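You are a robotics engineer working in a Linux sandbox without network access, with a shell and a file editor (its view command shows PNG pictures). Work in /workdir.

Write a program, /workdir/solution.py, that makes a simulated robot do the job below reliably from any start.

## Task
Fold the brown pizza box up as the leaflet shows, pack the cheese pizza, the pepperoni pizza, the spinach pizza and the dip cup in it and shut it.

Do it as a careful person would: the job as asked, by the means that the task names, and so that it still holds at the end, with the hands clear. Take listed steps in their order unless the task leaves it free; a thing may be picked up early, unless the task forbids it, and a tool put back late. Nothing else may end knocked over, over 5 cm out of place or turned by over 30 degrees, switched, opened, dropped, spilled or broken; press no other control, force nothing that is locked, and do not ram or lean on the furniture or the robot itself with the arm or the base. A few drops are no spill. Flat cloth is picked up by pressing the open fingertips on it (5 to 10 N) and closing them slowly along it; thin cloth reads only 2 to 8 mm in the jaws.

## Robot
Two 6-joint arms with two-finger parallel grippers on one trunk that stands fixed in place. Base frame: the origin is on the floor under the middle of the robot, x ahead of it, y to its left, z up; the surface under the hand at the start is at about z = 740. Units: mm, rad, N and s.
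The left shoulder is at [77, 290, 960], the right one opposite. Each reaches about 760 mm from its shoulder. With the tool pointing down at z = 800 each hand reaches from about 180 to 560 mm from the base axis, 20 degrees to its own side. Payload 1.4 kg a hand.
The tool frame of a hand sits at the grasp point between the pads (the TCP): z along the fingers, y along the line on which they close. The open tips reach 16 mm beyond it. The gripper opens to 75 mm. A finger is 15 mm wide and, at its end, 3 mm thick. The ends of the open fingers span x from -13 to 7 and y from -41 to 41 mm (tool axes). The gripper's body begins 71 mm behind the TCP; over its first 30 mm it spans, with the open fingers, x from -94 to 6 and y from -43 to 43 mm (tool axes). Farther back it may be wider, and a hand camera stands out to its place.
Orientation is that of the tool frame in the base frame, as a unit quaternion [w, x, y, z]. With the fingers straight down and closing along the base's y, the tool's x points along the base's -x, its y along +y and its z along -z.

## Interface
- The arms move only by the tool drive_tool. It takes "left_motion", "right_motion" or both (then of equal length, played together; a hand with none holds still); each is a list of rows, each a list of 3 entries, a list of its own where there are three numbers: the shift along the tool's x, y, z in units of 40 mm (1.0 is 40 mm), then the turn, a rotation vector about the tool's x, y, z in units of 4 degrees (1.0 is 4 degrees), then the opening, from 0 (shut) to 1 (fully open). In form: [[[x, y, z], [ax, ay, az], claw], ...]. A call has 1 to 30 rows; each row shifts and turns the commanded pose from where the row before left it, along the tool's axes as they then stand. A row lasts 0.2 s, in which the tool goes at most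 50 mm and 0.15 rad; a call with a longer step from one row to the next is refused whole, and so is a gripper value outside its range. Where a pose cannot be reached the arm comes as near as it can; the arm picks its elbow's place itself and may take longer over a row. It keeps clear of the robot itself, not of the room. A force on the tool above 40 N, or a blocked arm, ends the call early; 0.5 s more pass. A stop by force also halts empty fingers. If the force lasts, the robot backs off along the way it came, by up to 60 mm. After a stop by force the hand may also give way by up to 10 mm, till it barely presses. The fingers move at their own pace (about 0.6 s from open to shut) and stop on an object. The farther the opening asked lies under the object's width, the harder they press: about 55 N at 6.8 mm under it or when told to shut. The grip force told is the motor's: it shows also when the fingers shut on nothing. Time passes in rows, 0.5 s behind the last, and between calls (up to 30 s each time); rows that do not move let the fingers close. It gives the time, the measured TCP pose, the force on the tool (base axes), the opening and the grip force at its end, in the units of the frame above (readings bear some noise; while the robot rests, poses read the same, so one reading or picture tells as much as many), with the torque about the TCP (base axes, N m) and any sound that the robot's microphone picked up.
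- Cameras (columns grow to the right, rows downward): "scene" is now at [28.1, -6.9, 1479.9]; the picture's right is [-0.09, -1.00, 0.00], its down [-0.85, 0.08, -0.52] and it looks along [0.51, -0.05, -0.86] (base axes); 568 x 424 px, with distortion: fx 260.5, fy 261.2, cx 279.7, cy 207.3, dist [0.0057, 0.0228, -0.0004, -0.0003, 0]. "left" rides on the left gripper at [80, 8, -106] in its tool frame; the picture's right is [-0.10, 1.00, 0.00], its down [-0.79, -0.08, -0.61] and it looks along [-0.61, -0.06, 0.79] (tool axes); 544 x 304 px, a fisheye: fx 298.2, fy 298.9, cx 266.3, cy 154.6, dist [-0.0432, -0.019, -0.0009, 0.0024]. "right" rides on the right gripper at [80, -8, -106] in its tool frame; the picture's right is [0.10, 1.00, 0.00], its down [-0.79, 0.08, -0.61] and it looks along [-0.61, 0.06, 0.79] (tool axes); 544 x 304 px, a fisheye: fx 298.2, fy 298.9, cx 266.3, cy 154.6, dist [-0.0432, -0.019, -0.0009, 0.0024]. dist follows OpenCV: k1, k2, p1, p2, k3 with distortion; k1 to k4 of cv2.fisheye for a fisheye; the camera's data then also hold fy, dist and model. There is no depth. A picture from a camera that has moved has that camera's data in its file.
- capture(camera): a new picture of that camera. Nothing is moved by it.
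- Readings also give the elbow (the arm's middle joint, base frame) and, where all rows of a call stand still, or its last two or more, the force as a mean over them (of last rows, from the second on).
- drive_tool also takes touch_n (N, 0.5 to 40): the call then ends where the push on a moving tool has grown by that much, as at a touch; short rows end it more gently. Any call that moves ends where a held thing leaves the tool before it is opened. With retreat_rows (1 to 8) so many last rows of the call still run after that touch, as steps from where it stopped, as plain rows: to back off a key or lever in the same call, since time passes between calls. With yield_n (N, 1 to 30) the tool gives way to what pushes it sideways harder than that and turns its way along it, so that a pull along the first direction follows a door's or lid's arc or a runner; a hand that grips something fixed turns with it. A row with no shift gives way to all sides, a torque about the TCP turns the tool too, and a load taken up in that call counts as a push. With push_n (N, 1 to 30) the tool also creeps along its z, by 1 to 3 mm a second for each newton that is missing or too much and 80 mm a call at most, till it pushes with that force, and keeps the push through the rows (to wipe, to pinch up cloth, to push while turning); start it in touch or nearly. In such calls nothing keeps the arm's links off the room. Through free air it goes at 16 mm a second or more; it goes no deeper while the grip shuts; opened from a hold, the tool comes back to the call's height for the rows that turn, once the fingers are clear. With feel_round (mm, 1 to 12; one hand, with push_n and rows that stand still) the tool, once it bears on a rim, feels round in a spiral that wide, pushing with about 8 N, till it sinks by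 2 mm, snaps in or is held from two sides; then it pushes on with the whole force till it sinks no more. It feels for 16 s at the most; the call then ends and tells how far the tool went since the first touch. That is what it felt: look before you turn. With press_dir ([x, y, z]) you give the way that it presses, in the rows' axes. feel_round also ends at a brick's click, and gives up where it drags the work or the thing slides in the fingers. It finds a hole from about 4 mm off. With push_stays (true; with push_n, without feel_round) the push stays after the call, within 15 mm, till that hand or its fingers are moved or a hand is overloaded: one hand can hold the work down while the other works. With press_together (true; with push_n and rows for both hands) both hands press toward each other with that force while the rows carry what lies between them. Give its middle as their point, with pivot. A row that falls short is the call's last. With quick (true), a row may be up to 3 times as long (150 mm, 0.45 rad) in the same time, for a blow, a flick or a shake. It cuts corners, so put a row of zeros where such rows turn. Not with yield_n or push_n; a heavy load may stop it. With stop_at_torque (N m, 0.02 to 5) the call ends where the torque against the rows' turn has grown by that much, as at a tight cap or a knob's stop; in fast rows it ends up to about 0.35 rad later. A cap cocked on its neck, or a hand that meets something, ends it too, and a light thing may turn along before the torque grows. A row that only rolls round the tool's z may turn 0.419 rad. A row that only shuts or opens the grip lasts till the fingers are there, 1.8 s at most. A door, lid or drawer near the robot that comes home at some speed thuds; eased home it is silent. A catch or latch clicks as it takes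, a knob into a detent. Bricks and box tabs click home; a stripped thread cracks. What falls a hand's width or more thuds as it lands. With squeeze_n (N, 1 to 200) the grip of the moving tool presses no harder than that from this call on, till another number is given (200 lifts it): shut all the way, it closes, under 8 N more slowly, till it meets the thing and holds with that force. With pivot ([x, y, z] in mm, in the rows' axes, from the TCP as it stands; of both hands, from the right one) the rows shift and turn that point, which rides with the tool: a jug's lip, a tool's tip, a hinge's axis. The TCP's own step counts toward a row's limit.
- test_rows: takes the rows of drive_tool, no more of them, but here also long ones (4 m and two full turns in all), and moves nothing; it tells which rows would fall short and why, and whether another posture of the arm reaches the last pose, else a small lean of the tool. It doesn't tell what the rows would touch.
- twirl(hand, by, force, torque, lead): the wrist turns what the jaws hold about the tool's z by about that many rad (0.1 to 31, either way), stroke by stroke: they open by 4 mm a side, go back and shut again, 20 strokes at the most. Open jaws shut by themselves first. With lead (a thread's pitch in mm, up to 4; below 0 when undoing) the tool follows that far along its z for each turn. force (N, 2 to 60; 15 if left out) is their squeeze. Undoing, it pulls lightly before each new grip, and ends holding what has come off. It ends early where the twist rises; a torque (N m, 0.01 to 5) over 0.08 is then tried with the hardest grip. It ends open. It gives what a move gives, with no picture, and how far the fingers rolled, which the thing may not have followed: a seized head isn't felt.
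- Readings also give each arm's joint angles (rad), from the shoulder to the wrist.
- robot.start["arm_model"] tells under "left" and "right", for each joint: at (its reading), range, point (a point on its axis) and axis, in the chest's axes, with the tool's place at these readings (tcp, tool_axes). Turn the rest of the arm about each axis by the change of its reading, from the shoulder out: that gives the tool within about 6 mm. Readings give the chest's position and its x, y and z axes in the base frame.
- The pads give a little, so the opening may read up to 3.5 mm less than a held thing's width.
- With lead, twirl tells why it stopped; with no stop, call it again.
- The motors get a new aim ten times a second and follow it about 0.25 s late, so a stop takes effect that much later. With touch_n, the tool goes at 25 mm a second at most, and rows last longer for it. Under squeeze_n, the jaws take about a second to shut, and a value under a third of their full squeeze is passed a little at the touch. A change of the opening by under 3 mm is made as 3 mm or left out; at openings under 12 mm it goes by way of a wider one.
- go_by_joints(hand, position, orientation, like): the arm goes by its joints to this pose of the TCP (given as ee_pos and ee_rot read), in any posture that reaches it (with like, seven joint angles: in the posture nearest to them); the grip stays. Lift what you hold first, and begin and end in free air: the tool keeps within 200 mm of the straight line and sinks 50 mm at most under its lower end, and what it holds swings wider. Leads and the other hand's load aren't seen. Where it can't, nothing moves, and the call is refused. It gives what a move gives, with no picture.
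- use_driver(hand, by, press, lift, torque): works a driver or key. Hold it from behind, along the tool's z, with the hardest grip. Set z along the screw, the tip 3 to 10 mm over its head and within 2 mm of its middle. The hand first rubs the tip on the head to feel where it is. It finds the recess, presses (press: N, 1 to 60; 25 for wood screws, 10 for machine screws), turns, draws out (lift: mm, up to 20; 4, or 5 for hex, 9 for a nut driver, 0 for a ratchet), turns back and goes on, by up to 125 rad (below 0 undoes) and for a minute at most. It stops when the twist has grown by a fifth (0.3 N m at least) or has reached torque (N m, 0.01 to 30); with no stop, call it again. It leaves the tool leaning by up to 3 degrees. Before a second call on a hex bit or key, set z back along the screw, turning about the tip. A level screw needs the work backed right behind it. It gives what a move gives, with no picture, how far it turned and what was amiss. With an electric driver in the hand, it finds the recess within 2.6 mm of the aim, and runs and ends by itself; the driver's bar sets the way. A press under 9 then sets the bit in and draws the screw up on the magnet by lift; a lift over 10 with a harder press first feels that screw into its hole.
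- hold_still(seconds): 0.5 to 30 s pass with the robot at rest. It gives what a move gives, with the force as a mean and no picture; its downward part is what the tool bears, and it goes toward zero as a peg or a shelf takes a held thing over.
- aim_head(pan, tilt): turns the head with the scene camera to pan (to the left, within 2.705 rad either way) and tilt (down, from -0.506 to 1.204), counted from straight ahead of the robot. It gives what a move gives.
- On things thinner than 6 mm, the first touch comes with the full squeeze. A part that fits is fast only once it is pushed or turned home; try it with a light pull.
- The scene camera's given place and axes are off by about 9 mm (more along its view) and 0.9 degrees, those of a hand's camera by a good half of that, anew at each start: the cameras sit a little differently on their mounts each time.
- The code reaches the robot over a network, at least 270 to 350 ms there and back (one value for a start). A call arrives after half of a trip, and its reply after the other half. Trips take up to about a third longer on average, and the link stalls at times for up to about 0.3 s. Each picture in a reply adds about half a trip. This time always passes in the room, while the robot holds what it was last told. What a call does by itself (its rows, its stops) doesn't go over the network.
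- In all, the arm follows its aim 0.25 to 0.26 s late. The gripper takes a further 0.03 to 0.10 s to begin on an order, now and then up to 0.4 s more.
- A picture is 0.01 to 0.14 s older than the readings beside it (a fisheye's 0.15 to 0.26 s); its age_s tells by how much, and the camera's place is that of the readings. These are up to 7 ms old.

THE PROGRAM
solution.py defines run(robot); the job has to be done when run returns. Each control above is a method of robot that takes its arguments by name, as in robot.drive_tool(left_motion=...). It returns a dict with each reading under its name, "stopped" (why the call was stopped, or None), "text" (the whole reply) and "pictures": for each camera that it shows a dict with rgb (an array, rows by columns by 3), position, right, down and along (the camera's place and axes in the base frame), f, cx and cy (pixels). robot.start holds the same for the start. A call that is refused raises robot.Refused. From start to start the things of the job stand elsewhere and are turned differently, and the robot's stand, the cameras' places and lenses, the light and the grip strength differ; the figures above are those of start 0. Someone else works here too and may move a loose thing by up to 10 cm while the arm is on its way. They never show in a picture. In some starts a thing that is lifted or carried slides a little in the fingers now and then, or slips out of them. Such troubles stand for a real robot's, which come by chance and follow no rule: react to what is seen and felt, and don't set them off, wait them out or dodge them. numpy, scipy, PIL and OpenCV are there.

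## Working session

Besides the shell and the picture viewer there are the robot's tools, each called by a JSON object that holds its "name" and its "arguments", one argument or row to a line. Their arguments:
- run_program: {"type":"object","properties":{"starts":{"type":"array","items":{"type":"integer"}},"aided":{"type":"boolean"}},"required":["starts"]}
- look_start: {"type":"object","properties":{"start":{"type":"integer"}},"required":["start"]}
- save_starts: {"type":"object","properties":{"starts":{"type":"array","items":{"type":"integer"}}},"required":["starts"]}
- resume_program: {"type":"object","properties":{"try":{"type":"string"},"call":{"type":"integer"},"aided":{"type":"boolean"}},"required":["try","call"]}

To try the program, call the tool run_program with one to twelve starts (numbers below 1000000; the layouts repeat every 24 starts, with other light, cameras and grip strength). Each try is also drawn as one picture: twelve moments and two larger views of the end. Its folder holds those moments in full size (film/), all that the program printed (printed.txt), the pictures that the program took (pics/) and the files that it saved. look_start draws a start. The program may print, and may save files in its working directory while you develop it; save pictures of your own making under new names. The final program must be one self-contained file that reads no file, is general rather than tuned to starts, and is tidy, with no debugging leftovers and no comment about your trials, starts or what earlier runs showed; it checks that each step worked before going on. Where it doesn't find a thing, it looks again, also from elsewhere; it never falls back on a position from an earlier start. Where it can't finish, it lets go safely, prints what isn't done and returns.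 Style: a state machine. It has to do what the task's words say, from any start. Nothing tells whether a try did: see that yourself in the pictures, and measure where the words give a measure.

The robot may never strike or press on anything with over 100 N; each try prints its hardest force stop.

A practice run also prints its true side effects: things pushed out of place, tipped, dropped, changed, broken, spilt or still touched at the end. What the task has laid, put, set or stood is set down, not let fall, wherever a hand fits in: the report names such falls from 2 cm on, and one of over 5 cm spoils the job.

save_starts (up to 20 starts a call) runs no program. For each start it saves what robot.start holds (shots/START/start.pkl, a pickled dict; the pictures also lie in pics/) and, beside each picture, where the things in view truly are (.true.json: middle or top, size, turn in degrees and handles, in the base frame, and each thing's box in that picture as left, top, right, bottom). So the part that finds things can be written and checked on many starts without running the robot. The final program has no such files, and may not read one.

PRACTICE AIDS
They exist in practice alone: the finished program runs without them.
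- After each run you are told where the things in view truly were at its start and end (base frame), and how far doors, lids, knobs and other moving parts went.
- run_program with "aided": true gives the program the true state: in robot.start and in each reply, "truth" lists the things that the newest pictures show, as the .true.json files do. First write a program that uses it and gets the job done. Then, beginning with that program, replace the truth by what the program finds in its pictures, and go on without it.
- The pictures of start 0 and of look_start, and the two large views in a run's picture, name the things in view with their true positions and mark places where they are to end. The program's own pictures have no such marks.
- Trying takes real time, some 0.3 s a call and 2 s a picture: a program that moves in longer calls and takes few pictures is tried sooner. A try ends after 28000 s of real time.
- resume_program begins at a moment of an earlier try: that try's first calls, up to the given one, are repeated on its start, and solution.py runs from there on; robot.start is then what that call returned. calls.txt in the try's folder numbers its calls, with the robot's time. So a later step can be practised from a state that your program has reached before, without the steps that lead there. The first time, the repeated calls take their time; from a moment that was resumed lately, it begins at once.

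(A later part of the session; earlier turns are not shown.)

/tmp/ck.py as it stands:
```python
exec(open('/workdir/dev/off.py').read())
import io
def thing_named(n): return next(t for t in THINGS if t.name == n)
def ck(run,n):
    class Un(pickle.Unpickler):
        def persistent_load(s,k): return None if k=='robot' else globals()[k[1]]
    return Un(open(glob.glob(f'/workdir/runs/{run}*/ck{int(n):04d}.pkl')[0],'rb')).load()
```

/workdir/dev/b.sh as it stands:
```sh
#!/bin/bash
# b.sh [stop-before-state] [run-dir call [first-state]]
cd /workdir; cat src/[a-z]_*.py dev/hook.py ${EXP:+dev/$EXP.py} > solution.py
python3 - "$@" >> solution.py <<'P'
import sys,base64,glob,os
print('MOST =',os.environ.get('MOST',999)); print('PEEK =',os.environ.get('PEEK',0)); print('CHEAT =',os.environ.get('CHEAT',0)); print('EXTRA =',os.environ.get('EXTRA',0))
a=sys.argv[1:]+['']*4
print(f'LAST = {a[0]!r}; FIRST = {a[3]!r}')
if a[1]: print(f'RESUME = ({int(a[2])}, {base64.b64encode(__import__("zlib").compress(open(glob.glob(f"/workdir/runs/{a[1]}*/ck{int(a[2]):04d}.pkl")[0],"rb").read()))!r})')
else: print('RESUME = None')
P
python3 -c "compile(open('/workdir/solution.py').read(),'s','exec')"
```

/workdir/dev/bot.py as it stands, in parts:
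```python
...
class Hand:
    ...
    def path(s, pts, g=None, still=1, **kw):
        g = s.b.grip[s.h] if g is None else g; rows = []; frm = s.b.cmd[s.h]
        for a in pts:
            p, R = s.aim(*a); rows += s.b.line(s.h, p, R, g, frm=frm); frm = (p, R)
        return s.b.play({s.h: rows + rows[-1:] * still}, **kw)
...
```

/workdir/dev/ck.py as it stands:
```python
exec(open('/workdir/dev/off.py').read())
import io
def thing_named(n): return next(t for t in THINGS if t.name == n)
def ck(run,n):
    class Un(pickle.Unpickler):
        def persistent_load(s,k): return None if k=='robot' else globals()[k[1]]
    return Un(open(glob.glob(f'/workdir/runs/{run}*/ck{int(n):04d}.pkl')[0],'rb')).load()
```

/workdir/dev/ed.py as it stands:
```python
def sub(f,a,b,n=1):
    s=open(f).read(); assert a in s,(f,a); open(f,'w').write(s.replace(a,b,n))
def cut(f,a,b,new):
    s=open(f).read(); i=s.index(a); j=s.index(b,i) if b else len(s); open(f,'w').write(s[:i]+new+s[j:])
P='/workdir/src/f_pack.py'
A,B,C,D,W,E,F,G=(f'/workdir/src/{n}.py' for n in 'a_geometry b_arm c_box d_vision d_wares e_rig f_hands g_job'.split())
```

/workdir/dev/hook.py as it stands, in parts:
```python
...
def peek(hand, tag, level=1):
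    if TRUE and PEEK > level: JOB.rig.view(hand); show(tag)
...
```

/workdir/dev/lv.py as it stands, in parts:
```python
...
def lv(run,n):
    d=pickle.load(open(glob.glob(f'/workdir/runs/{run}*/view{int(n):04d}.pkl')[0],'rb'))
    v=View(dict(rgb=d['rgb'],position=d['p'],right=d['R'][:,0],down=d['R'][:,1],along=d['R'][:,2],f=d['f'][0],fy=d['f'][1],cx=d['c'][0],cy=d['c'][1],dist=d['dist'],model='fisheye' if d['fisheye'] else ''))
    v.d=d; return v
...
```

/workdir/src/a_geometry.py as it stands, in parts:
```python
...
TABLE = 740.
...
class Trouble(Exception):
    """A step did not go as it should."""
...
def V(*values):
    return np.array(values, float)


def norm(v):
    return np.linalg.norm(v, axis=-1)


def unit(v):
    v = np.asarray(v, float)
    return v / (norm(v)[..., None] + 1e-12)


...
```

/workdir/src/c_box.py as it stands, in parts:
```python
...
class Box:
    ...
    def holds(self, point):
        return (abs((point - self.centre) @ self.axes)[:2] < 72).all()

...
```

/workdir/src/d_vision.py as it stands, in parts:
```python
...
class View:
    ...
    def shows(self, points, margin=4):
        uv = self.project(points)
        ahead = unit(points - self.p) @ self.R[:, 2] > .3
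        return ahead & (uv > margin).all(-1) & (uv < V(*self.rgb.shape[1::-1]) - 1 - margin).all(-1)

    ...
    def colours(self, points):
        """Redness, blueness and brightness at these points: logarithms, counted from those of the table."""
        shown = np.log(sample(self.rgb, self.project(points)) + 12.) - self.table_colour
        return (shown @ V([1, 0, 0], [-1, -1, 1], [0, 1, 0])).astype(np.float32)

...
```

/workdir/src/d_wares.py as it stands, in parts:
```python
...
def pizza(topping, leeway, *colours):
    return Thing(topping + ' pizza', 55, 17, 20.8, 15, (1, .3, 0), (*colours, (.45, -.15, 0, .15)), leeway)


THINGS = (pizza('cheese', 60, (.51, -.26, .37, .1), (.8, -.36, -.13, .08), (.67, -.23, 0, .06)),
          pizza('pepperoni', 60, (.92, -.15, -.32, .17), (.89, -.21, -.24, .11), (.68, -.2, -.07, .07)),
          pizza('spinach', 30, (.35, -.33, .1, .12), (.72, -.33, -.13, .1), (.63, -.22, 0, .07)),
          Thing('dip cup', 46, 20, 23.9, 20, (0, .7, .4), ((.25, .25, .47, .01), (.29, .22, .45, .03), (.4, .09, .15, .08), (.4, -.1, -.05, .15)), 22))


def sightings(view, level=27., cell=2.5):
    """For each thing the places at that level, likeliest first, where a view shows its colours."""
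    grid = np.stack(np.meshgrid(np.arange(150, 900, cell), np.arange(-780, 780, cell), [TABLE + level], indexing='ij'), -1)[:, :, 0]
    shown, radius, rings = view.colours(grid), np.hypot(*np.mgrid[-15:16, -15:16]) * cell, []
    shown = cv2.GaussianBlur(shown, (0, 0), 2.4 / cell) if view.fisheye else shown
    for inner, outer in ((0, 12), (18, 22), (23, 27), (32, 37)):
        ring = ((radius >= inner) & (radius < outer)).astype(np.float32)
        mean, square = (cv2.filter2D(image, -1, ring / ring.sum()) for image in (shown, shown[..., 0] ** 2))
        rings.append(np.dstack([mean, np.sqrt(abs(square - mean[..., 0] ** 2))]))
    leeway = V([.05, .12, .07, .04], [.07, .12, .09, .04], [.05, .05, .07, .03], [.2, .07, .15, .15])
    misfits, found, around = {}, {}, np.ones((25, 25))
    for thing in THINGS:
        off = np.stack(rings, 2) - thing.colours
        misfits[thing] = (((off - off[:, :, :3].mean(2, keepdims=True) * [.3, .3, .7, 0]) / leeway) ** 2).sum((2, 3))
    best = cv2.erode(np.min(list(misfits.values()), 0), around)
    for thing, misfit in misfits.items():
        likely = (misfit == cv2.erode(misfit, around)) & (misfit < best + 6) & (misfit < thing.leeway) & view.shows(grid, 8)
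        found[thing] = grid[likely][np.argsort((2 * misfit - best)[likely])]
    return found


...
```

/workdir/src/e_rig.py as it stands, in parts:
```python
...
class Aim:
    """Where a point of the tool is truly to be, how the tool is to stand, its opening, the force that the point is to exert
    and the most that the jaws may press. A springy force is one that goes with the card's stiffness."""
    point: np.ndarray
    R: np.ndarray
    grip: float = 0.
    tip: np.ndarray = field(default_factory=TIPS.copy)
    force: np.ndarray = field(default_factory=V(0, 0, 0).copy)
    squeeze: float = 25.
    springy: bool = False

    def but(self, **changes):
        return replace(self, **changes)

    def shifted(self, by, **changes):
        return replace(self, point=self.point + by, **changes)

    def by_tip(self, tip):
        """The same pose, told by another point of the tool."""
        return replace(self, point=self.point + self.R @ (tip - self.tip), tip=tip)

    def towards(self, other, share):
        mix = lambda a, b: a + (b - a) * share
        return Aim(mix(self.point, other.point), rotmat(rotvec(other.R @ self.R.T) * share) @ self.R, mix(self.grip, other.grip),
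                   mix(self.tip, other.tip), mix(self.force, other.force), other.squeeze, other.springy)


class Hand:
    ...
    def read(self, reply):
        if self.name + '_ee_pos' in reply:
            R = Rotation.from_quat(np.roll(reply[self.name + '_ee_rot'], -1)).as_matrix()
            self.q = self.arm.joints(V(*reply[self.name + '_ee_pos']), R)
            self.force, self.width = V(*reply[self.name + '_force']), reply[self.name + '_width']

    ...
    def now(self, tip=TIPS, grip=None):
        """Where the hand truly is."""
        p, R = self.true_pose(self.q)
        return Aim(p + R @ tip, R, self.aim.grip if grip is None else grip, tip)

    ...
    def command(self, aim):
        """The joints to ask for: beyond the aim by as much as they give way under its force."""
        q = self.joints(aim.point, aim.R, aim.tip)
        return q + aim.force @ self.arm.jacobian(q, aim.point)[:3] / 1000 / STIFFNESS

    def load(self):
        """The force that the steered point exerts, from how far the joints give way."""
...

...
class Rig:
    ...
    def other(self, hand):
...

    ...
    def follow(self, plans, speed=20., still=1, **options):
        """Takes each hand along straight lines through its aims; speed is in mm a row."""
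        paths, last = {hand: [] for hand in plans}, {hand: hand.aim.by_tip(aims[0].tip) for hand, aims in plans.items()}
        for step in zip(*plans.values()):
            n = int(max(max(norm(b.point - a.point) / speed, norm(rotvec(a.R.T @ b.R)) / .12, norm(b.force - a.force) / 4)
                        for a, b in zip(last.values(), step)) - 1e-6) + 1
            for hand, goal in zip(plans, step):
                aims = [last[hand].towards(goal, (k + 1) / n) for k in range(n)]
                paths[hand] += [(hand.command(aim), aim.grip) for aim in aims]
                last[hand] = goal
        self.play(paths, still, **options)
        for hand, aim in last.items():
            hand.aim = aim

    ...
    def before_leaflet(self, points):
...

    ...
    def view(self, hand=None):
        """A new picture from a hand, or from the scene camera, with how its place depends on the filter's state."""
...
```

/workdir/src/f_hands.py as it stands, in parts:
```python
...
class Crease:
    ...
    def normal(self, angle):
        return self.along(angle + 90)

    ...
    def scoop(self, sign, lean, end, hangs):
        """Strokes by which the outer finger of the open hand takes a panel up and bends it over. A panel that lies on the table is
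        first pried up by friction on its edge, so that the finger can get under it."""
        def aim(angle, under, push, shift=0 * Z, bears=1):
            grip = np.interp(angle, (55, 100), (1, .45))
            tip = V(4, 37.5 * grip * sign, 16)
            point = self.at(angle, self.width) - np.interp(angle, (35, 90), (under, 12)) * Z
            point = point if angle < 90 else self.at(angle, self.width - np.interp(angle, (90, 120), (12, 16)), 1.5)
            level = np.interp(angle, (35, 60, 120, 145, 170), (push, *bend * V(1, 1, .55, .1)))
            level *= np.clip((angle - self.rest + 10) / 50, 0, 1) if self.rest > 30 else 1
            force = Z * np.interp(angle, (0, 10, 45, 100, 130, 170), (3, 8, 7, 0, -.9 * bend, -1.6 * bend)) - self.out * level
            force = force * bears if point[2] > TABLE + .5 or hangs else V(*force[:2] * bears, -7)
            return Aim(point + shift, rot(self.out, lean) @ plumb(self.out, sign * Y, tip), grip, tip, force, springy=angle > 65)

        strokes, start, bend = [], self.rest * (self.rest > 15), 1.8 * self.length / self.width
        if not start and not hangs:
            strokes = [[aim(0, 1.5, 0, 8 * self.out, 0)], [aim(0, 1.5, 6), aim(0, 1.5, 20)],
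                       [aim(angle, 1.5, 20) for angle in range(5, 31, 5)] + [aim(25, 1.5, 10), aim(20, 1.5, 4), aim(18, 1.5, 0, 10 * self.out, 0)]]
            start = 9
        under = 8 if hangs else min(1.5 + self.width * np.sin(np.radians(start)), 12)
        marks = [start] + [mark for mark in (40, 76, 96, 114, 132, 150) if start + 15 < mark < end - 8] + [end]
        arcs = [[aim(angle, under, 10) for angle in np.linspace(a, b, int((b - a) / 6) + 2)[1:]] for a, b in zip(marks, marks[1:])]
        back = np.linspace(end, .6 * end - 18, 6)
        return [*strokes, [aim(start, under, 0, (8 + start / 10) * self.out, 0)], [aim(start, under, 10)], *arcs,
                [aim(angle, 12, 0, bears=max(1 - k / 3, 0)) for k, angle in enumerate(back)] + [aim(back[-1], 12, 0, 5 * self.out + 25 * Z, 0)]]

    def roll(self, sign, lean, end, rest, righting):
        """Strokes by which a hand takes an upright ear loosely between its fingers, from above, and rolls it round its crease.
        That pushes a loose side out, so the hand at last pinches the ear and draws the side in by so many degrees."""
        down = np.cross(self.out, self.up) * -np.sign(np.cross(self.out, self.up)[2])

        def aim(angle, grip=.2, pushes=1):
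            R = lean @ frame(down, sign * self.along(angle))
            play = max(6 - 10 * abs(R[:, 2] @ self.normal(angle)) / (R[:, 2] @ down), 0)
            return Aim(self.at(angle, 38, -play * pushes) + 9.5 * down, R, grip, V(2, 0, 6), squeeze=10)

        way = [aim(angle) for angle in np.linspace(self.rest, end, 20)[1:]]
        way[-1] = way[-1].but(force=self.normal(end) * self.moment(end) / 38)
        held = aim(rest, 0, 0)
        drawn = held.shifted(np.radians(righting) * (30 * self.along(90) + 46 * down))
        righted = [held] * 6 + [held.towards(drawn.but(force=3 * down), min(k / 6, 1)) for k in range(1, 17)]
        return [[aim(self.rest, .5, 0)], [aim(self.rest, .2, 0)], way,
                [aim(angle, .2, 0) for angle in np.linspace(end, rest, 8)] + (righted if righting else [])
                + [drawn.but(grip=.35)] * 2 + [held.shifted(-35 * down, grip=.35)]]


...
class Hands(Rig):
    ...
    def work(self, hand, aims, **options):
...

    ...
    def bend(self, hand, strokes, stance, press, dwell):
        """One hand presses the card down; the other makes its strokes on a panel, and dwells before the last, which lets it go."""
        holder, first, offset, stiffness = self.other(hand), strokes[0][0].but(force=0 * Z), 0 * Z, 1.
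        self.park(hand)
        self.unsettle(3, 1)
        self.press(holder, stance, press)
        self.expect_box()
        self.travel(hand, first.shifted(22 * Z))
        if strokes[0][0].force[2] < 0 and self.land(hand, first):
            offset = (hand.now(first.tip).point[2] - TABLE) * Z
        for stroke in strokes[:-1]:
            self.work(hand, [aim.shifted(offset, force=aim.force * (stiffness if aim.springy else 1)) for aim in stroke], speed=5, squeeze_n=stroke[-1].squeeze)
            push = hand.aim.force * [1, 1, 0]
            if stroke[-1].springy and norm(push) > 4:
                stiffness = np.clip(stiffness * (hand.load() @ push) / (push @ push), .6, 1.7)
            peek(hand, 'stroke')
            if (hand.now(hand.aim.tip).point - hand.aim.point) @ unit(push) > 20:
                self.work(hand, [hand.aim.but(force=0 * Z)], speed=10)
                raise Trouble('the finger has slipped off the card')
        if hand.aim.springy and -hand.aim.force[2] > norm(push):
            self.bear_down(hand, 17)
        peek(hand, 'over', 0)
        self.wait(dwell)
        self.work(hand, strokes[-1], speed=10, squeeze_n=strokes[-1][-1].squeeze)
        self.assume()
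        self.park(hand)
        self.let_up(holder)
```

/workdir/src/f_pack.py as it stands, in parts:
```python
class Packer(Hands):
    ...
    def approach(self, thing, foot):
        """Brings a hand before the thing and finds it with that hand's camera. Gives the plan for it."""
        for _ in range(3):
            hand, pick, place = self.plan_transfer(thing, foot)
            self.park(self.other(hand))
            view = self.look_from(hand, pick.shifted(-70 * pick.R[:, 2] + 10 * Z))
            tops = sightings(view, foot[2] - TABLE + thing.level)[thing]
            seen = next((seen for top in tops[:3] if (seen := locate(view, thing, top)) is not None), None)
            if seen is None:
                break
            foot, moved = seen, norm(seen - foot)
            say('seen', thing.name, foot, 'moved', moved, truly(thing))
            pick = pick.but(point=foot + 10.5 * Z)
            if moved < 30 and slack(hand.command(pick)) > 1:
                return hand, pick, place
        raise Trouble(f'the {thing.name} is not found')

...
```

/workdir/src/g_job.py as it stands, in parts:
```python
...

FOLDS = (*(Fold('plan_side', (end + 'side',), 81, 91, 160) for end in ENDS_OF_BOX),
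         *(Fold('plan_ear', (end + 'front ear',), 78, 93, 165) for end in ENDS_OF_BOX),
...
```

```bash
cd /workdir; python3 - <<'E'
import sys; sys.path.insert(0,'dev')
from ed import *
sub(E,'''    def towards(self, other, share):''','''    def steps_to(self, other, n):
        return [self.towards(other, (k + 1) / n) for k in range(n)]

    def towards(self, other, share):''')
sub(E,'''                aims = [last[hand].towards(goal, (k + 1) / n) for k in range(n)]
                paths[hand] += [(hand.command(aim), aim.grip) for aim in aims]''','''                paths[hand] += [(hand.command(aim), aim.grip) for aim in last[hand].steps_to(goal, n)]''')
cut(F,"        strokes, start, bend = [], self.rest","    def roll(",'''        strokes, start, bend = [], self.rest * (self.rest > 15), 1.8 * self.length / self.width
        if not start and not hangs:
            pry = aim(0, 1.5, 14).steps_to(aim(6, 1.5, 9), 10) + [aim(angle, 1.5, 9) for angle in range(10, 41, 5)]
            strokes = [[aim(0, 1.5, 0, 8 * self.out, 0)], [aim(0, 1.5, 14)], pry + [aim(32, 1.5, 6), aim(26, 1.5, 3), aim(22, 1.5, 0, 10 * self.out, 0)]]
            start = 9
        under = 8 if hangs else min(1.5 + self.width * np.sin(np.radians(start)), 12)
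        marks = [start] + [mark for mark in (40, 76, 96, 114, 132, 150) if start + 15 < mark < end - 8] + [end]
        arcs = [[aim(angle, under, 10) for angle in np.linspace(a, b, int((b - a) / 6) + 2)[1:]] for a, b in zip(marks, marks[1:])]
        arcs[0][:1] = aim(start, under, 12).steps_to(arcs[0][0], 8)
        if end > 130:
            arcs.append([arcs[-1][-1].but(force=2.6 * bend * self.normal(end + 8), springy=False)])
        back = np.linspace(end, .6 * end - 18, 6)
        return [*strokes, [aim(start, under, 0, (8 + start / 10) * self.out, 0)], [aim(start, under, 12)], *arcs,
                [aim(angle, 12, 0, bears=max(1 - k / 3, 0)) for k, angle in enumerate(back)] + [aim(back[-1], 12, 0, 5 * self.out + 25 * Z, 0)]]

''')
sub(F,"[held] * 6 + [held.towards(drawn.but(force=3 * down), min(k / 6, 1)) for k in range(1, 17)]","[held] * 6 + held.steps_to(drawn.but(force=3 * down), 6) + [drawn.but(force=3 * down)] * 10")
cut(F,"        for stroke in strokes[:-1]:\n            self.work","        peek(hand, 'over', 0)",'''        for stroke in strokes[:-1]:
            aims = [aim.shifted(offset, force=aim.force + more * aim.springy * unit(aim.force * [1, 1, 0])) for aim in stroke]
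            self.work(hand, aims, speed=5, squeeze_n=stroke[-1].squeeze)
            peek(hand, 'stroke')
            ahead = (hand.now(hand.aim.tip).point - hand.aim.point) @ unit(hand.aim.force * [1, 1, 0])
            more += .15 * (np.clip(ahead, -2, 10) - ahead) * hand.aim.springy
            if ahead > 22:
                self.work(hand, [hand.aim.but(force=0 * Z)], speed=10)
                raise Trouble('the finger has slipped off the card')
''')
sub(F,"holder, first, offset, stiffness = self.other(hand), strokes[0][0].but(force=0 * Z), 0 * Z, 1.","holder, first, offset, more = self.other(hand), strokes[0][0].but(force=0 * Z), 0 * Z, 0.")
sub(E,"A springy force is one that goes with the card's stiffness.","A springy force is one that has to suit the card's stiffness.")
E
grep -n "pack\|== \|TRUE\|transfer\|seen\|disc\|place" runs/074_start14/detail.txt | awk -F'[# ]' '$2>=585' | cut -c1-260 | head -30; ls runs/074_start14/*.pkl | tail -8; grep -n "pack\|transfer\|seen\|disc\|place" runs/074_start21/detail.txt | awk -F'[# ]' '$2>=520' | cut -c1-260 | head -30; ls runs/074_start21/view*.pkl | tail -12
```

```text
638:#588 place [395. -84. 740.] 0 17 274.0 640.0 {'spin': [618.0, 272.0, 752.0], 'dip ': [442.0, -477.0, 752.0], 'chee': [407.0, -38.0, 743.0], 'pepp': [344.0, -117.0, 743.0]}
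639:#588 == pack t=1466
640:#588 transfer spinach pizza 3.6 left 22 [-41.   41.   15.5] [-0.9  0.1 -0.4] [-0.8 -0.4 -0.4]
642:#591 disc spinach pizza 0.94 21.23 15.2
643:#591 disc green 0.0
644:#591 seen spinach pizza [623.  270.2 752. ] moved 5.9543296295779005 [631.  269.  751.5]
648:#595 width TRUE [392. -85.   1.] 0 {}
652:#598 width TRUE [392. -85.   1.] 0 {}
653:#599 transfer l aim [247.  348.6  40.1] off [ 0.7 -0.7 -5.4] f [0. 0. 0.] load [-1.6  0.2  6.5] F [ 1.   0.2 -4.2] w 48.2 
660:#606 place [395. -84. 740.] 0 17 274.0 640.0 {'dip ': [442.0, -477.0, 752.0], 'chee': [407.0, -38.0, 743.0], 'pepp': [344.0, -117.0, 743.0], 'spin': [342.0, -36.0, 743.0]}
661:#606 == pack t=1505
662:#606 transfer dip cup 2.1 right 12 [ 41.  -37.   15.5] [-0.9  0.4 -0.2] [-0.9 -0.4 -0.2]
664:#609 disc dip cup 0.98 22.61 2.2
665:#609 disc green 0.0
666:#609 seen dip cup [ 437.3 -483.6  752. ] moved 8.486394639980064 [ 449. -483.  752.]
670:#613 width TRUE [392. -85.   1.] 0 {}
673:#615 width TRUE [392. -85.   1.] 0 {}
674:#616 transfer r aim [  48.6 -401.8   43.3] off [-1.1 -0.3 -4.8] f [0. 0. 0.] load [-1.   1.   9.2] F [ 0.6  0.1 -3.3] w 44.0 
681:#623 place [395. -84. 740.] 0 17 270.0 640.0 {'dip ': [698.0, -94.0, 752.0], 'chee': [407.0, -38.0, 743.0], 'pepp': [344.0, -117.0, 743.0], 'spin': [342.0, -36.0, 743.0]}
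682:#623 == pack t=1540
687:#630 place [395. -84. 740.] 0 17 270.0 640.0 {'dip ': [698.0, -94.0, 752.0], 'chee': [407.0, -38.0, 743.0], 'pepp': [344.0, -117.0, 743.0], 'spin': [342.0, -36.0, 743.0]}
688:#630 == pack t=1552
694:#640 place [395. -84. 740.] 0 17 274.0 640.0 {'dip ': [698.0, -94.0, 752.0], 'chee': [407.0, -38.0, 743.0], 'pepp': [344.0, -117.0, 743.0], 'spin': [342.0, -36.0, 743.0]}
695:#640 == give_up t=1574
698:#646 == None t=1586
runs/074_start14/view0606.pkl
runs/074_start14/view0609.pkl
runs/074_start14/view0613.pkl
runs/074_start14/view0615.pkl
runs/074_start14/view0623.pkl
runs/074_start14/view0630.pkl
runs/074_start14/view0633.pkl
runs/074_start14/view0640.pkl
565:#524 place [395.  84. 740.] 0 12 278.0 652.0 {'pepp': [417.0, -472.0, 752.0], 'spin': [395.0, 392.0, 752.0], 'dip ': [512.0, -447.0, 752.0], 'chee': [346.0, 127.0, 743.0]}
566:#524 == pack t=1320
567:#524 transfer pepperoni pizza 0.0 right 0 [-41.   41.   15.5] [-0.9  0.4  0. ] [-0.8 -0.6  0. ]
569:#527 disc pepperoni pizza 1.0 20.88 12.7
570:#527 disc green 0.0
571:#527 seen pepperoni pizza [ 416.5 -477.4  752. ] moved 5.021976948125516 [ 419.  -482.   751.5]
580:#535 transfer r aim [ 24.4 573.2  39. ] off [-2.6 -2.6 -1.5] f [0. 0. 0.] load [-0.5  0.3  4.2] F [-1.6 -1.4 -1.8] w 47.9 
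587:#542 place [395.  84. 740.] 0 11 278.0 652.0 {'spin': [398.0, 392.0, 752.0], 'dip ': [512.0, -447.0, 752.0], 'chee': [347.0, 127.0, 743.0], 'pepp': [346.0, 56.0, 743.0]}
588:#542 == pack t=1358
589:#542 transfer spinach pizza 3.0 left 0 [ 41.  -37.   15.5] [-1.  -0.3  0. ] [0.6 0.8 0. ]
595:#552 place [395.  84. 740.] 0 11 278.0 652.0 {'spin': [398.0, 392.0, 752.0], 'dip ': [512.0, -447.0, 752.0], 'chee': [347.0, 127.0, 743.0], 'pepp': [346.0, 56.0, 743.0]}
596:#552 == pack t=1377
597:#552 transfer spinach pizza 3.0 left 0 [ 41.  -37.   15.5] [-1.  -0.3  0. ] [0.6 0.8 0. ]
603:#562 place [395.  84. 740.] 0 11 278.0 652.0 {'spin': [398.0, 392.0, 752.0], 'dip ': [512.0, -447.0, 752.0], 'chee': [347.0, 127.0, 743.0], 'pepp': [347.0, 56.0, 743.0]}
604:#562 == pack t=1396
608:#573 transfer spinach pizza 3.0 left 0 [ 41.  -37.   15.5] [-1.  -0.3  0. ] [0.6 0.8 0. ]
614:#583 place [395.  84. 740.] 0 11 278.0 652.0 {'spin': [398.0, 395.0, 752.0], 'dip ': [512.0, -447.0, 752.0], 'chee': [347.0, 127.0, 743.0], 'pepp': [347.0, 56.0, 743.0]}
runs/074_start21/view0531.pkl
runs/074_start21/view0534.pkl
runs/074_start21/view0542.pkl
runs/074_start21/view0545.pkl
runs/074_start21/view0552.pkl
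runs/074_start21/view0555.pkl
runs/074_start21/view0562.pkl
runs/074_start21/view0565.pkl
runs/074_start21/view0569.pkl
runs/074_start21/view0573.pkl
runs/074_start21/view0576.pkl
runs/074_start21/view0583.pkl
```

```bash
cd /workdir; cat dev/lv.py; python3 - <<'E'
import pickle,cv2,numpy as np
a=pickle.load(open('runs/074_start14/view0623.pkl','rb'))['rgb']; b=pickle.load(open('runs/074_start21/view0545.pkl','rb'))['rgb']; c=pickle.load(open('runs/074_start21/view0542.pkl','rb'))['rgb']
A=cv2.resize(a[90:290,160:460],None,fx=2,fy=2,interpolation=cv2.INTER_CUBIC); C=cv2.resize(c[110:310,80:380],None,fx=2,fy=2,interpolation=cv2.INTER_CUBIC)
B=np.zeros((304,1200,3),np.uint8); B[:,:544]=b; B[:,600:1144]=pickle.load(open('runs/074_start21/view0569.pkl','rb'))['rgb']
cv2.imwrite('/tmp/m.png',np.r_[np.concatenate([A,C],1),B][...,::-1])
E
```

```text
exec(open('/workdir/dev/ck.py').read())
import sys
def lv(run,n):
    d=pickle.load(open(glob.glob(f'/workdir/runs/{run}*/view{int(n):04d}.pkl')[0],'rb'))
    v=View(dict(rgb=d['rgb'],position=d['p'],right=d['R'][:,0],down=d['R'][:,1],along=d['R'][:,2],f=d['f'][0],fy=d['f'][1],cx=d['c'][0],cy=d['c'][1],dist=d['dist'],model='fisheye' if d['fisheye'] else ''))
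    v.d=d; return v
def vbox(v,true=False):
    b=v.d['box']; a=dict(b['angles'])
    if true: a.update({k:x for k,x in v.d['true'].items() if k in a})
    return Box(*b['centre'][:2],b['yaw'],b['lid_side'],a)
def crop(v,im,box,sc):
    u,w=(v.project(box.at(0,40))*sc).astype(int); return im[max(w-152,0):w+152,max(u-272,0):u+272]
if __name__=='__main__':
    ims=[]
    for a in sys.argv[1:]:
        run,n=a.split(':'); v=lv(run,n); b=vbox(v,True); share,move,_=v.register(b,np.diag(np.repeat([6.,1],3)**2)); print(a,round(share,2),move)
        ims.append(draw(v,b,1) if v.fisheye else crop(v,draw(v,b,3),b,3))
    tile(ims,3)
```

View /tmp/m.png

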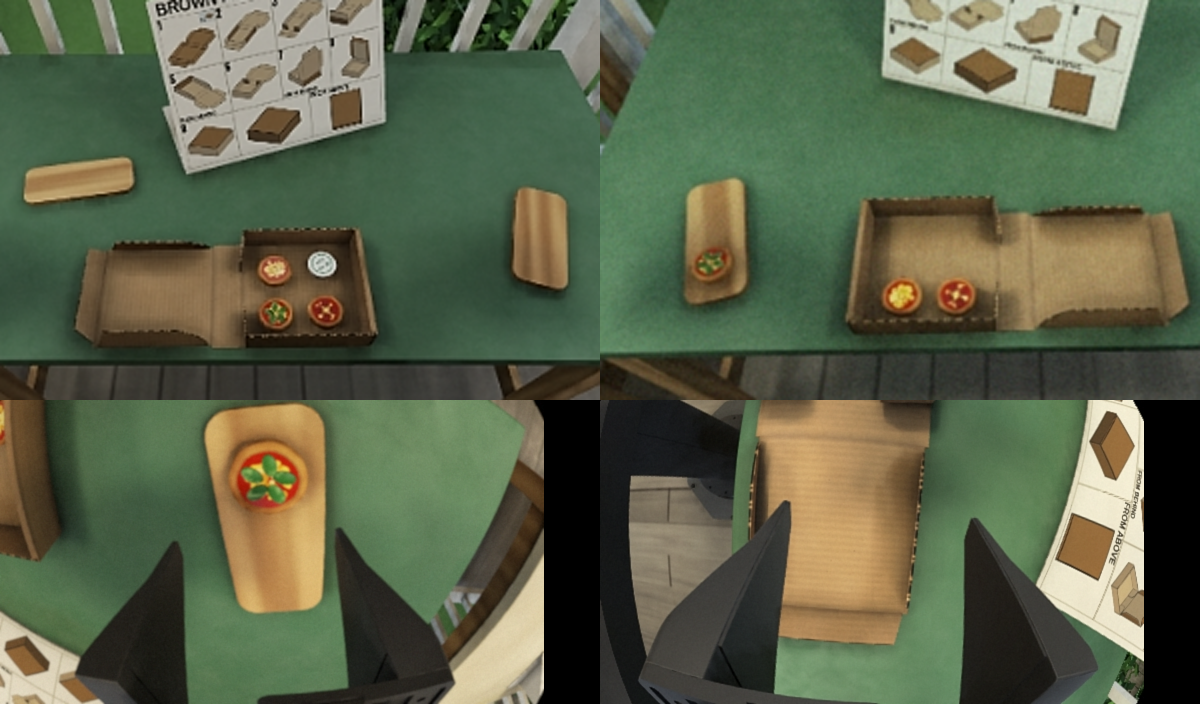

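```bash
cd /workdir; cat dev/ck.py; cat > /tmp/s1.py <<'E'
exec(open('/workdir/dev/lv.py').read().split("if __name__")[0])
def feats(view, level=27., cell=2.5):
    grid = np.stack(np.meshgrid(np.arange(150, 900, cell), np.arange(-780, 780, cell), [TABLE + level], indexing='ij'), -1)[:, :, 0]
    shown, radius, rings = view.colours(grid), np.hypot(*np.mgrid[-15:16, -15:16]) * cell, []
    shown = cv2.GaussianBlur(shown, (0, 0), 2.4 / cell) if view.fisheye else shown
    for inner, outer in ((0, 12), (18, 22), (23, 27), (32, 37)):
        ring = ((radius >= inner) & (radius < outer)).astype(np.float32)
        mean, square = (cv2.filter2D(image, -1, ring / ring.sum()) for image in (shown, shown[..., 0] ** 2))
        rings.append(np.dstack([mean, np.sqrt(abs(square - mean[..., 0] ** 2))]))
    return grid,np.stack(rings,2)
leeway = V([.05, .12, .07, .04], [.07, .12, .09, .04], [.05, .05, .07, .03], [.2, .07, .15, .15])
np.set_printoptions(precision=2,suppress=True)
for run,n,t,at in (('074_start14',623,3,(435,-121)),('074_start21',545,2,(398,392))):
    v=lv(run,n); g,f=feats(v); th=THINGS[t]; off=f-th.colours; z=((off - off[:, :, :3].mean(2, keepdims=True) * [.3, .3, .7, 0]) / leeway); m=(z**2).sum((2,3)); near=norm(g[...,:2]-at)<30
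    i=np.unravel_index(np.where(near,m,1e9).argmin(),m.shape); print(g[i],m[i],m.min(),g[np.unravel_index(m.argmin(),m.shape)]); print(np.c_[f[i],z[i]])
E
python3 /tmp/s1.py
```

```text
exec(open('/workdir/dev/off.py').read())
import io
def thing_named(n): return next(t for t in THINGS if t.name == n)
def ck(run,n):
    class Un(pickle.Unpickler):
        def persistent_load(s,k): return None if k=='robot' else globals()[k[1]]
    return Un(open(glob.glob(f'/workdir/runs/{run}*/ck{int(n):04d}.pkl')[0],'rb')).load()
[ 420.  -112.5  767. ] 23.733170882921584 20.950491736495444 [ 755.  -242.5  767. ]
[[ 0.29  0.31  0.61  0.01  0.54  0.35  2.47 -0.05]
 [ 0.34  0.26  0.36  0.07  0.57  0.22 -0.61  0.88]
 [ 0.44  0.16 -0.04  0.09  0.5   1.04 -2.28  0.33]
 [ 0.54  0.03 -0.42  0.01  0.63  1.61 -2.29 -0.92]]
[395. 395. 767.] 34.45258014748521 34.45258014748521 [395. 395. 767.]
[[ 0.2  -0.43  0.01  0.19 -3.23 -0.69  0.19  1.84]
 [ 0.9  -0.33 -0.35  0.21  2.41  0.16 -1.39  2.86]
 [ 0.7  -0.28 -0.11  0.09  1.13 -0.97 -0.22  0.71]
 [ 0.53 -0.14  0.04  0.07  0.36  0.31  0.95 -0.57]]
```

```bash
cd /workdir; python3 - <<'E'
import sys; sys.path.insert(0,'dev')
from ed import *
sub(W,'''def sightings(view, level=27., cell=2.5):
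    """For each thing the places at that level, likeliest first, where a view shows its colours."""''','''def sightings(view, level=27., lenience=1., cell=2.5):
    """For each thing the places at that level, likeliest first, where a view shows its colours, but not on the leaflet's paper."""''')
sub(W,'''    best = cv2.erode(''','''    paper = cv2.blur(((shown[..., 1] > .1) & (shown[..., 2] > .15)).astype(np.float32), (40, 40)) > .27
    best = cv2.erode(''')
sub(W,"(misfit < thing.leeway) & view.shows(grid, 8)","(misfit < thing.leeway * lenience) & ~paper & view.shows(grid, 8)")
sub(P,"sightings(view, foot[2] - TABLE + thing.level)[thing]","sightings(view, foot[2] - TABLE + thing.level, 2)[thing]")
E
dev/b.sh; cat > /tmp/s2.py <<'E'
exec(open('/tmp/s1.py').read().split("for run,n,t,at")[0])
import os,collections
R=collections.defaultdict(list)
for d in sorted(glob.glob('/workdir/runs/07[234]_start*')):
    run=os.path.basename(d); cks=sorted(int(f[-8:-4]) for f in glob.glob(d+'/ck*.pkl'))
    for n in cks[1::5]+cks[-5:-1]:
        try: job,st,T=ck(run,n)
        except Exception as e: continue
        vs=[k for k in range(n,n-12,-1) if os.path.exists(f'{d}/view{k:04d}.pkl')]; v=next((v for k in vs if not (v:=lv(run,k)).fisheye),None)
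        if v is None: continue
        g,f=feats(v); shown=v.colours(g); paper=cv2.blur(((shown[..., 1] > .1) & (shown[..., 2] > .15)).astype(np.float32), (40, 40))
        M={th:((( (f-th.colours) - (f-th.colours)[:, :, :3].mean(2, keepdims=True) * [.3, .3, .7, 0]) / leeway)**2).sum((2,3)) for th in THINGS}
        anyt=np.any([norm(g[...,:2]-T[t.name]['centre'][:2])<40 for t in THINGS],0); ok=(g[...,0]>job.rig.table_edge-60)&(job.rig.before_leaflet(g)>-10)&v.shows(g,8)
        for th in THINGS:
            near=norm(g[...,:2]-T[th.name]['centre'][:2])<30; m=M[th]; i=np.unravel_index(np.where(near,m,1e9).argmin(),m.shape)
            R[th.name].append((m[i],np.where(~anyt&ok&(paper<=.27),m,1e9).min(),paper[i],min(M[o][near].min() for o in THINGS if o is not th)-m[i]))
for k,r in R.items():
    r=np.array(r); print(k,len(r),'true',np.sort(r[:,0])[-6:].round(),'false',np.sort(r[:,1])[:6].round(),'paper',r[:,2].max().round(2),'other-true',np.sort(r[:,3])[:4].round())
E
time python3 /tmp/s2.py
```

```text
cheese pizza 143 true [ 28.  28.  29.  29.  29. 252.] false [ 6. 21. 21. 21. 22. 22.] paper 0.0 other-true [-163.   -2.   -2.   -2.]
pepperoni pizza 143 true [ 27.  28.  28.  28.  28. 209.] false [17. 22. 22. 22. 23. 23.] paper 0.18 other-true [-134.   37.   38.   38.]
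spinach pizza 143 true [ 20.  21.  21.  21.  21. 195.] false [ 5. 29. 29. 29. 30. 30.] paper 0.0 other-true [-108.    5.    5.    5.]
dip cup 143 true [ 6. 24. 24. 24. 24. 71.] false [ 3. 12. 13. 13. 13. 13.] paper 0.21 other-true [38. 39. 39. 40.]
real	1m9.830s
user	1m7.113s
sys	0m1.993s
```

```bash
cd /workdir; python3 - <<'E'
s=open('/tmp/s2.py').read()
s=s.replace("R[th.name].append(","fm=np.where(~anyt&ok&(paper<=.27),m,1e9); j=np.unravel_index(fm.argmin(),m.shape); key=(run[3:],th.name[:4],*(g[j][:2]//40))\n            if (fm[j]<m[i]+5 or th is THINGS[3] and fm[j]<25) and key not in SEEN: SEEN.add(key); print(run,n,th.name[:4],'true',round(m[i]),g[i][:2],'false',round(fm[j]),g[j][:2],'paper',round(paper[j],2),'before',round(float(job.rig.before_leaflet(g[j]))))\n            R[th.name].append(").replace("R=coll","SEEN=set();R=coll").split("for k,r in R")[0]
open('/tmp/s3.py','w').write(s)
E
python3 /tmp/s3.py
```

```text
072_start0 47 dip  true 3 [ 422.5 -412.5] false 18 [580. 660.] paper 0.0 before 420
072_start0 156 dip  true 3 [ 420. -415.] false 18 [585. 725.] paper 0.26 before 415
072_start14 47 dip  true 5 [ 445.  -487.5] false 21 [582.5 655. ] paper 0.26 before 418
072_start2 47 dip  true 4 [ 510. -375.] false 14 [802.5 772.5] paper 0.27 before 198
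072_start20 47 dip  true 3 [ 502.5 -462.5] false 14 [767.5 767.5] paper 0.15 before 232
072_start20 176 pepp true 20 [ 592.5 -422.5] false 24 [637.5 307.5] paper 0.0 before 332
072_start4 47 dip  true 2 [ 497.5 -450. ] false 13 [565.  657.5] paper 0.2 before 435
072_start5 128 dip  true 2 [ 550.  -427.5] false 14 [865. 765.] paper 0.24 before 135
073_start0 47 dip  true 2 [ 422.5 -415. ] false 17 [600. 725.] paper 0.27 before 400
073_start14 585 dip  true 6 [ 445.  -482.5] false 23 [557.5 657.5] paper 0.23 before 442
073_start2 47 dip  true 3 [ 517.5 -452.5] false 16 [672.5 767.5] paper 0.16 before 328
073_start2 339 dip  true 4 [ 507.5 -375. ] false 25 [367.5 772.5] paper 0.24 before 632
073_start21 47 dip  true 3 [ 517.5 -452.5] false 16 [672.5 767.5] paper 0.16 before 328
073_start21 217 dip  true 3 [ 517.5 -452.5] false 17 [680. 770.] paper 0.12 before 320
073_start5 47 dip  true 3 [ 547.5 -430. ] false 19 [702.5 765. ] paper 0.24 before 298
073_start9 47 dip  true 3 [ 537.5 -455. ] false 14 [867.5 772.5] paper 0.08 before 132
074_start14 640 pepp true 28 [ 342.5 -115. ] false 32 [387.5 -30. ] paper 0.0 before 288
074_start2 47 dip  true 3 [ 502.5 -462.5] false 15 [762.5 765. ] paper 0.2 before 238
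074_start2 375 dip  true 4 [ 507.5 -375. ] false 20 [412.5 772.5] paper 0.22 before 588
074_start2 461 dip  true 4 [ 507.5 -375. ] false 19 [625. 775.] paper 0.27 before 375
074_start2 498 chee true 252 [697.5 347.5] false 6 [492.5 420. ] paper 0.0 before 508
074_start2 498 pepp true 209 [ 555.  -452.5] false 17 [ 420. -475.] paper 0.0 before 580
074_start2 498 spin true 195 [565. 335.] false 5 [400.  392.5] paper 0.0 before 600
074_start2 498 dip  true 71 [ 497.5 -372.5] false 3 [ 517.5 -452.5] paper 0.21 before 482
074_start21 542 dip  true 3 [ 517.5 -452.5] false 16 [800.  767.5] paper 0.12 before 200
074_start5 47 dip  true 2 [ 547.5 -430. ] false 18 [747.5 762.5] paper 0.27 before 252
```

```bash
cd /workdir; sed -i "s#glob.glob(f'/workdir/runs/{run}\*/#glob.glob(f'/workdir/runs/{run}/#" dev/ck.py dev/lv.py; sed -i "s#/workdir/runs/{a\[1\]}\*/#/workdir/runs/{a[1]}/#" dev/b.sh
python3 - <<'E'
s=open('/tmp/s2.py').read()
s=s.replace("R[th.name].append((m[i],","R[th.name,job.rig.box.holds(g[i])].append(f[i]); (( m[i],").split("for k,r in R")[0].replace("cks[1::5]+cks[-5:-1]","cks[1::9]+cks[-5:-1:2]")
s+='''
for k,r in sorted(R.items()):
    r=np.array(r); print(k,len(r)); print(np.c_[r.mean(0),r.std(0)])
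'''
open('/tmp/s3.py','w').write(s)
E
python3 /tmp/s3.py
```

```text
('cheese pizza', np.False_) 80
[[ 0.51 -0.23  0.48  0.08  0.05  0.14  0.06  0.02]
 [ 0.8  -0.28 -0.04  0.11  0.07  0.12  0.1   0.03]
 [ 0.7  -0.2   0.03  0.08  0.03  0.05  0.07  0.01]
 [ 0.56 -0.16  0.02  0.12  0.04  0.05  0.07  0.05]]
('cheese pizza', np.True_) 6
[[ 0.54 -0.28  0.43  0.1   0.05  0.26  0.05  0.05]
 [ 0.82 -0.29 -0.12  0.12  0.09  0.19  0.1   0.01]
 [ 0.72 -0.14 -0.16  0.08  0.    0.05  0.03  0.  ]
 [ 0.57 -0.04 -0.32  0.05  0.03  0.01  0.02  0.02]]
('dip cup', np.False_) 84
[[ 0.26  0.27  0.57  0.01  0.01  0.04  0.09  0.  ]
 [ 0.31  0.24  0.54  0.04  0.02  0.03  0.08  0.01]
 [ 0.41  0.12  0.21  0.09  0.02  0.02  0.09  0.02]
 [ 0.48 -0.06 -0.02  0.15  0.04  0.03  0.11  0.06]]
('dip cup', np.True_) 2
[[ 0.29  0.31  0.61  0.01  0.    0.    0.    0.  ]
 [ 0.34  0.27  0.37  0.06  0.    0.    0.    0.  ]
 [ 0.44  0.16 -0.04  0.09  0.    0.    0.    0.  ]
 [ 0.54  0.03 -0.43  0.01  0.    0.    0.    0.  ]]
('pepperoni pizza', np.False_) 80
[[ 0.91 -0.07 -0.2   0.2   0.06  0.11  0.06  0.03]
 [ 0.93 -0.15 -0.22  0.12  0.05  0.1   0.1   0.03]
 [ 0.72 -0.16 -0.    0.07  0.02  0.05  0.1   0.01]
 [ 0.54 -0.15 -0.06  0.16  0.02  0.04  0.08  0.04]]
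('pepperoni pizza', np.True_) 6
[[ 0.95 -0.15 -0.26  0.25  0.03  0.04  0.06  0.  ]
 [ 1.   -0.19 -0.35  0.16  0.05  0.03  0.1   0.01]
 [ 0.72 -0.11 -0.14  0.08  0.01  0.05  0.06  0.01]
 [ 0.55 -0.03 -0.31  0.04  0.01  0.03  0.1   0.  ]]
('spinach pizza', np.False_) 83
[[ 0.34 -0.3   0.17  0.1   0.03  0.12  0.11  0.02]
 [ 0.7  -0.27 -0.03  0.1   0.04  0.12  0.12  0.01]
 [ 0.66 -0.19  0.06  0.07  0.03  0.06  0.1   0.02]
 [ 0.54 -0.16  0.04  0.14  0.05  0.03  0.1   0.04]]
('spinach pizza', np.True_) 3
[[ 0.34 -0.34  0.07  0.16  0.02  0.01  0.02  0.02]
 [ 0.76 -0.23 -0.18  0.16  0.01  0.01  0.01  0.  ]
 [ 0.69 -0.09 -0.15  0.08  0.01  0.01  0.05  0.  ]
 [ 0.57 -0.02 -0.41  0.06  0.01  0.01  0.01  0.01]]
```

```bash
cd /workdir; python3 - <<'E'
import sys; sys.path.insert(0,'dev')
from ed import *
sub(W,"(*colours, (.45, -.15, 0, .15))","(*colours, (.5, -.12, -.1, .12))")
sub(W,"(.92, -.15, -.32, .17), (.89, -.21, -.24, .11), (.68, -.2, -.07, .07)","(.92, -.12, -.28, .19), (.92, -.19, -.24, .12), (.71, -.18, -.06, .07)")
sub(W,"((.25, .25, .47, .01), (.29, .22, .45, .03), (.4, .09, .15, .08), (.4, -.1, -.05, .15)), 22)","((.26, .26, .52, .01), (.3, .23, .46, .04), (.41, .11, .12, .08), (.45, -.06, -.14, .12)), 28)")
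sub(W,"np.arange(-780, 780, cell)","np.arange(-650, 650, cell)")
sub(G,"(end + 'side',), 81, 91, 160)","(end + 'side',), 84, 91, 160)")
E
PEEK=2 CHEAT=1 EXTRA=1 dev/b.sh
```

```text
(no output)
```

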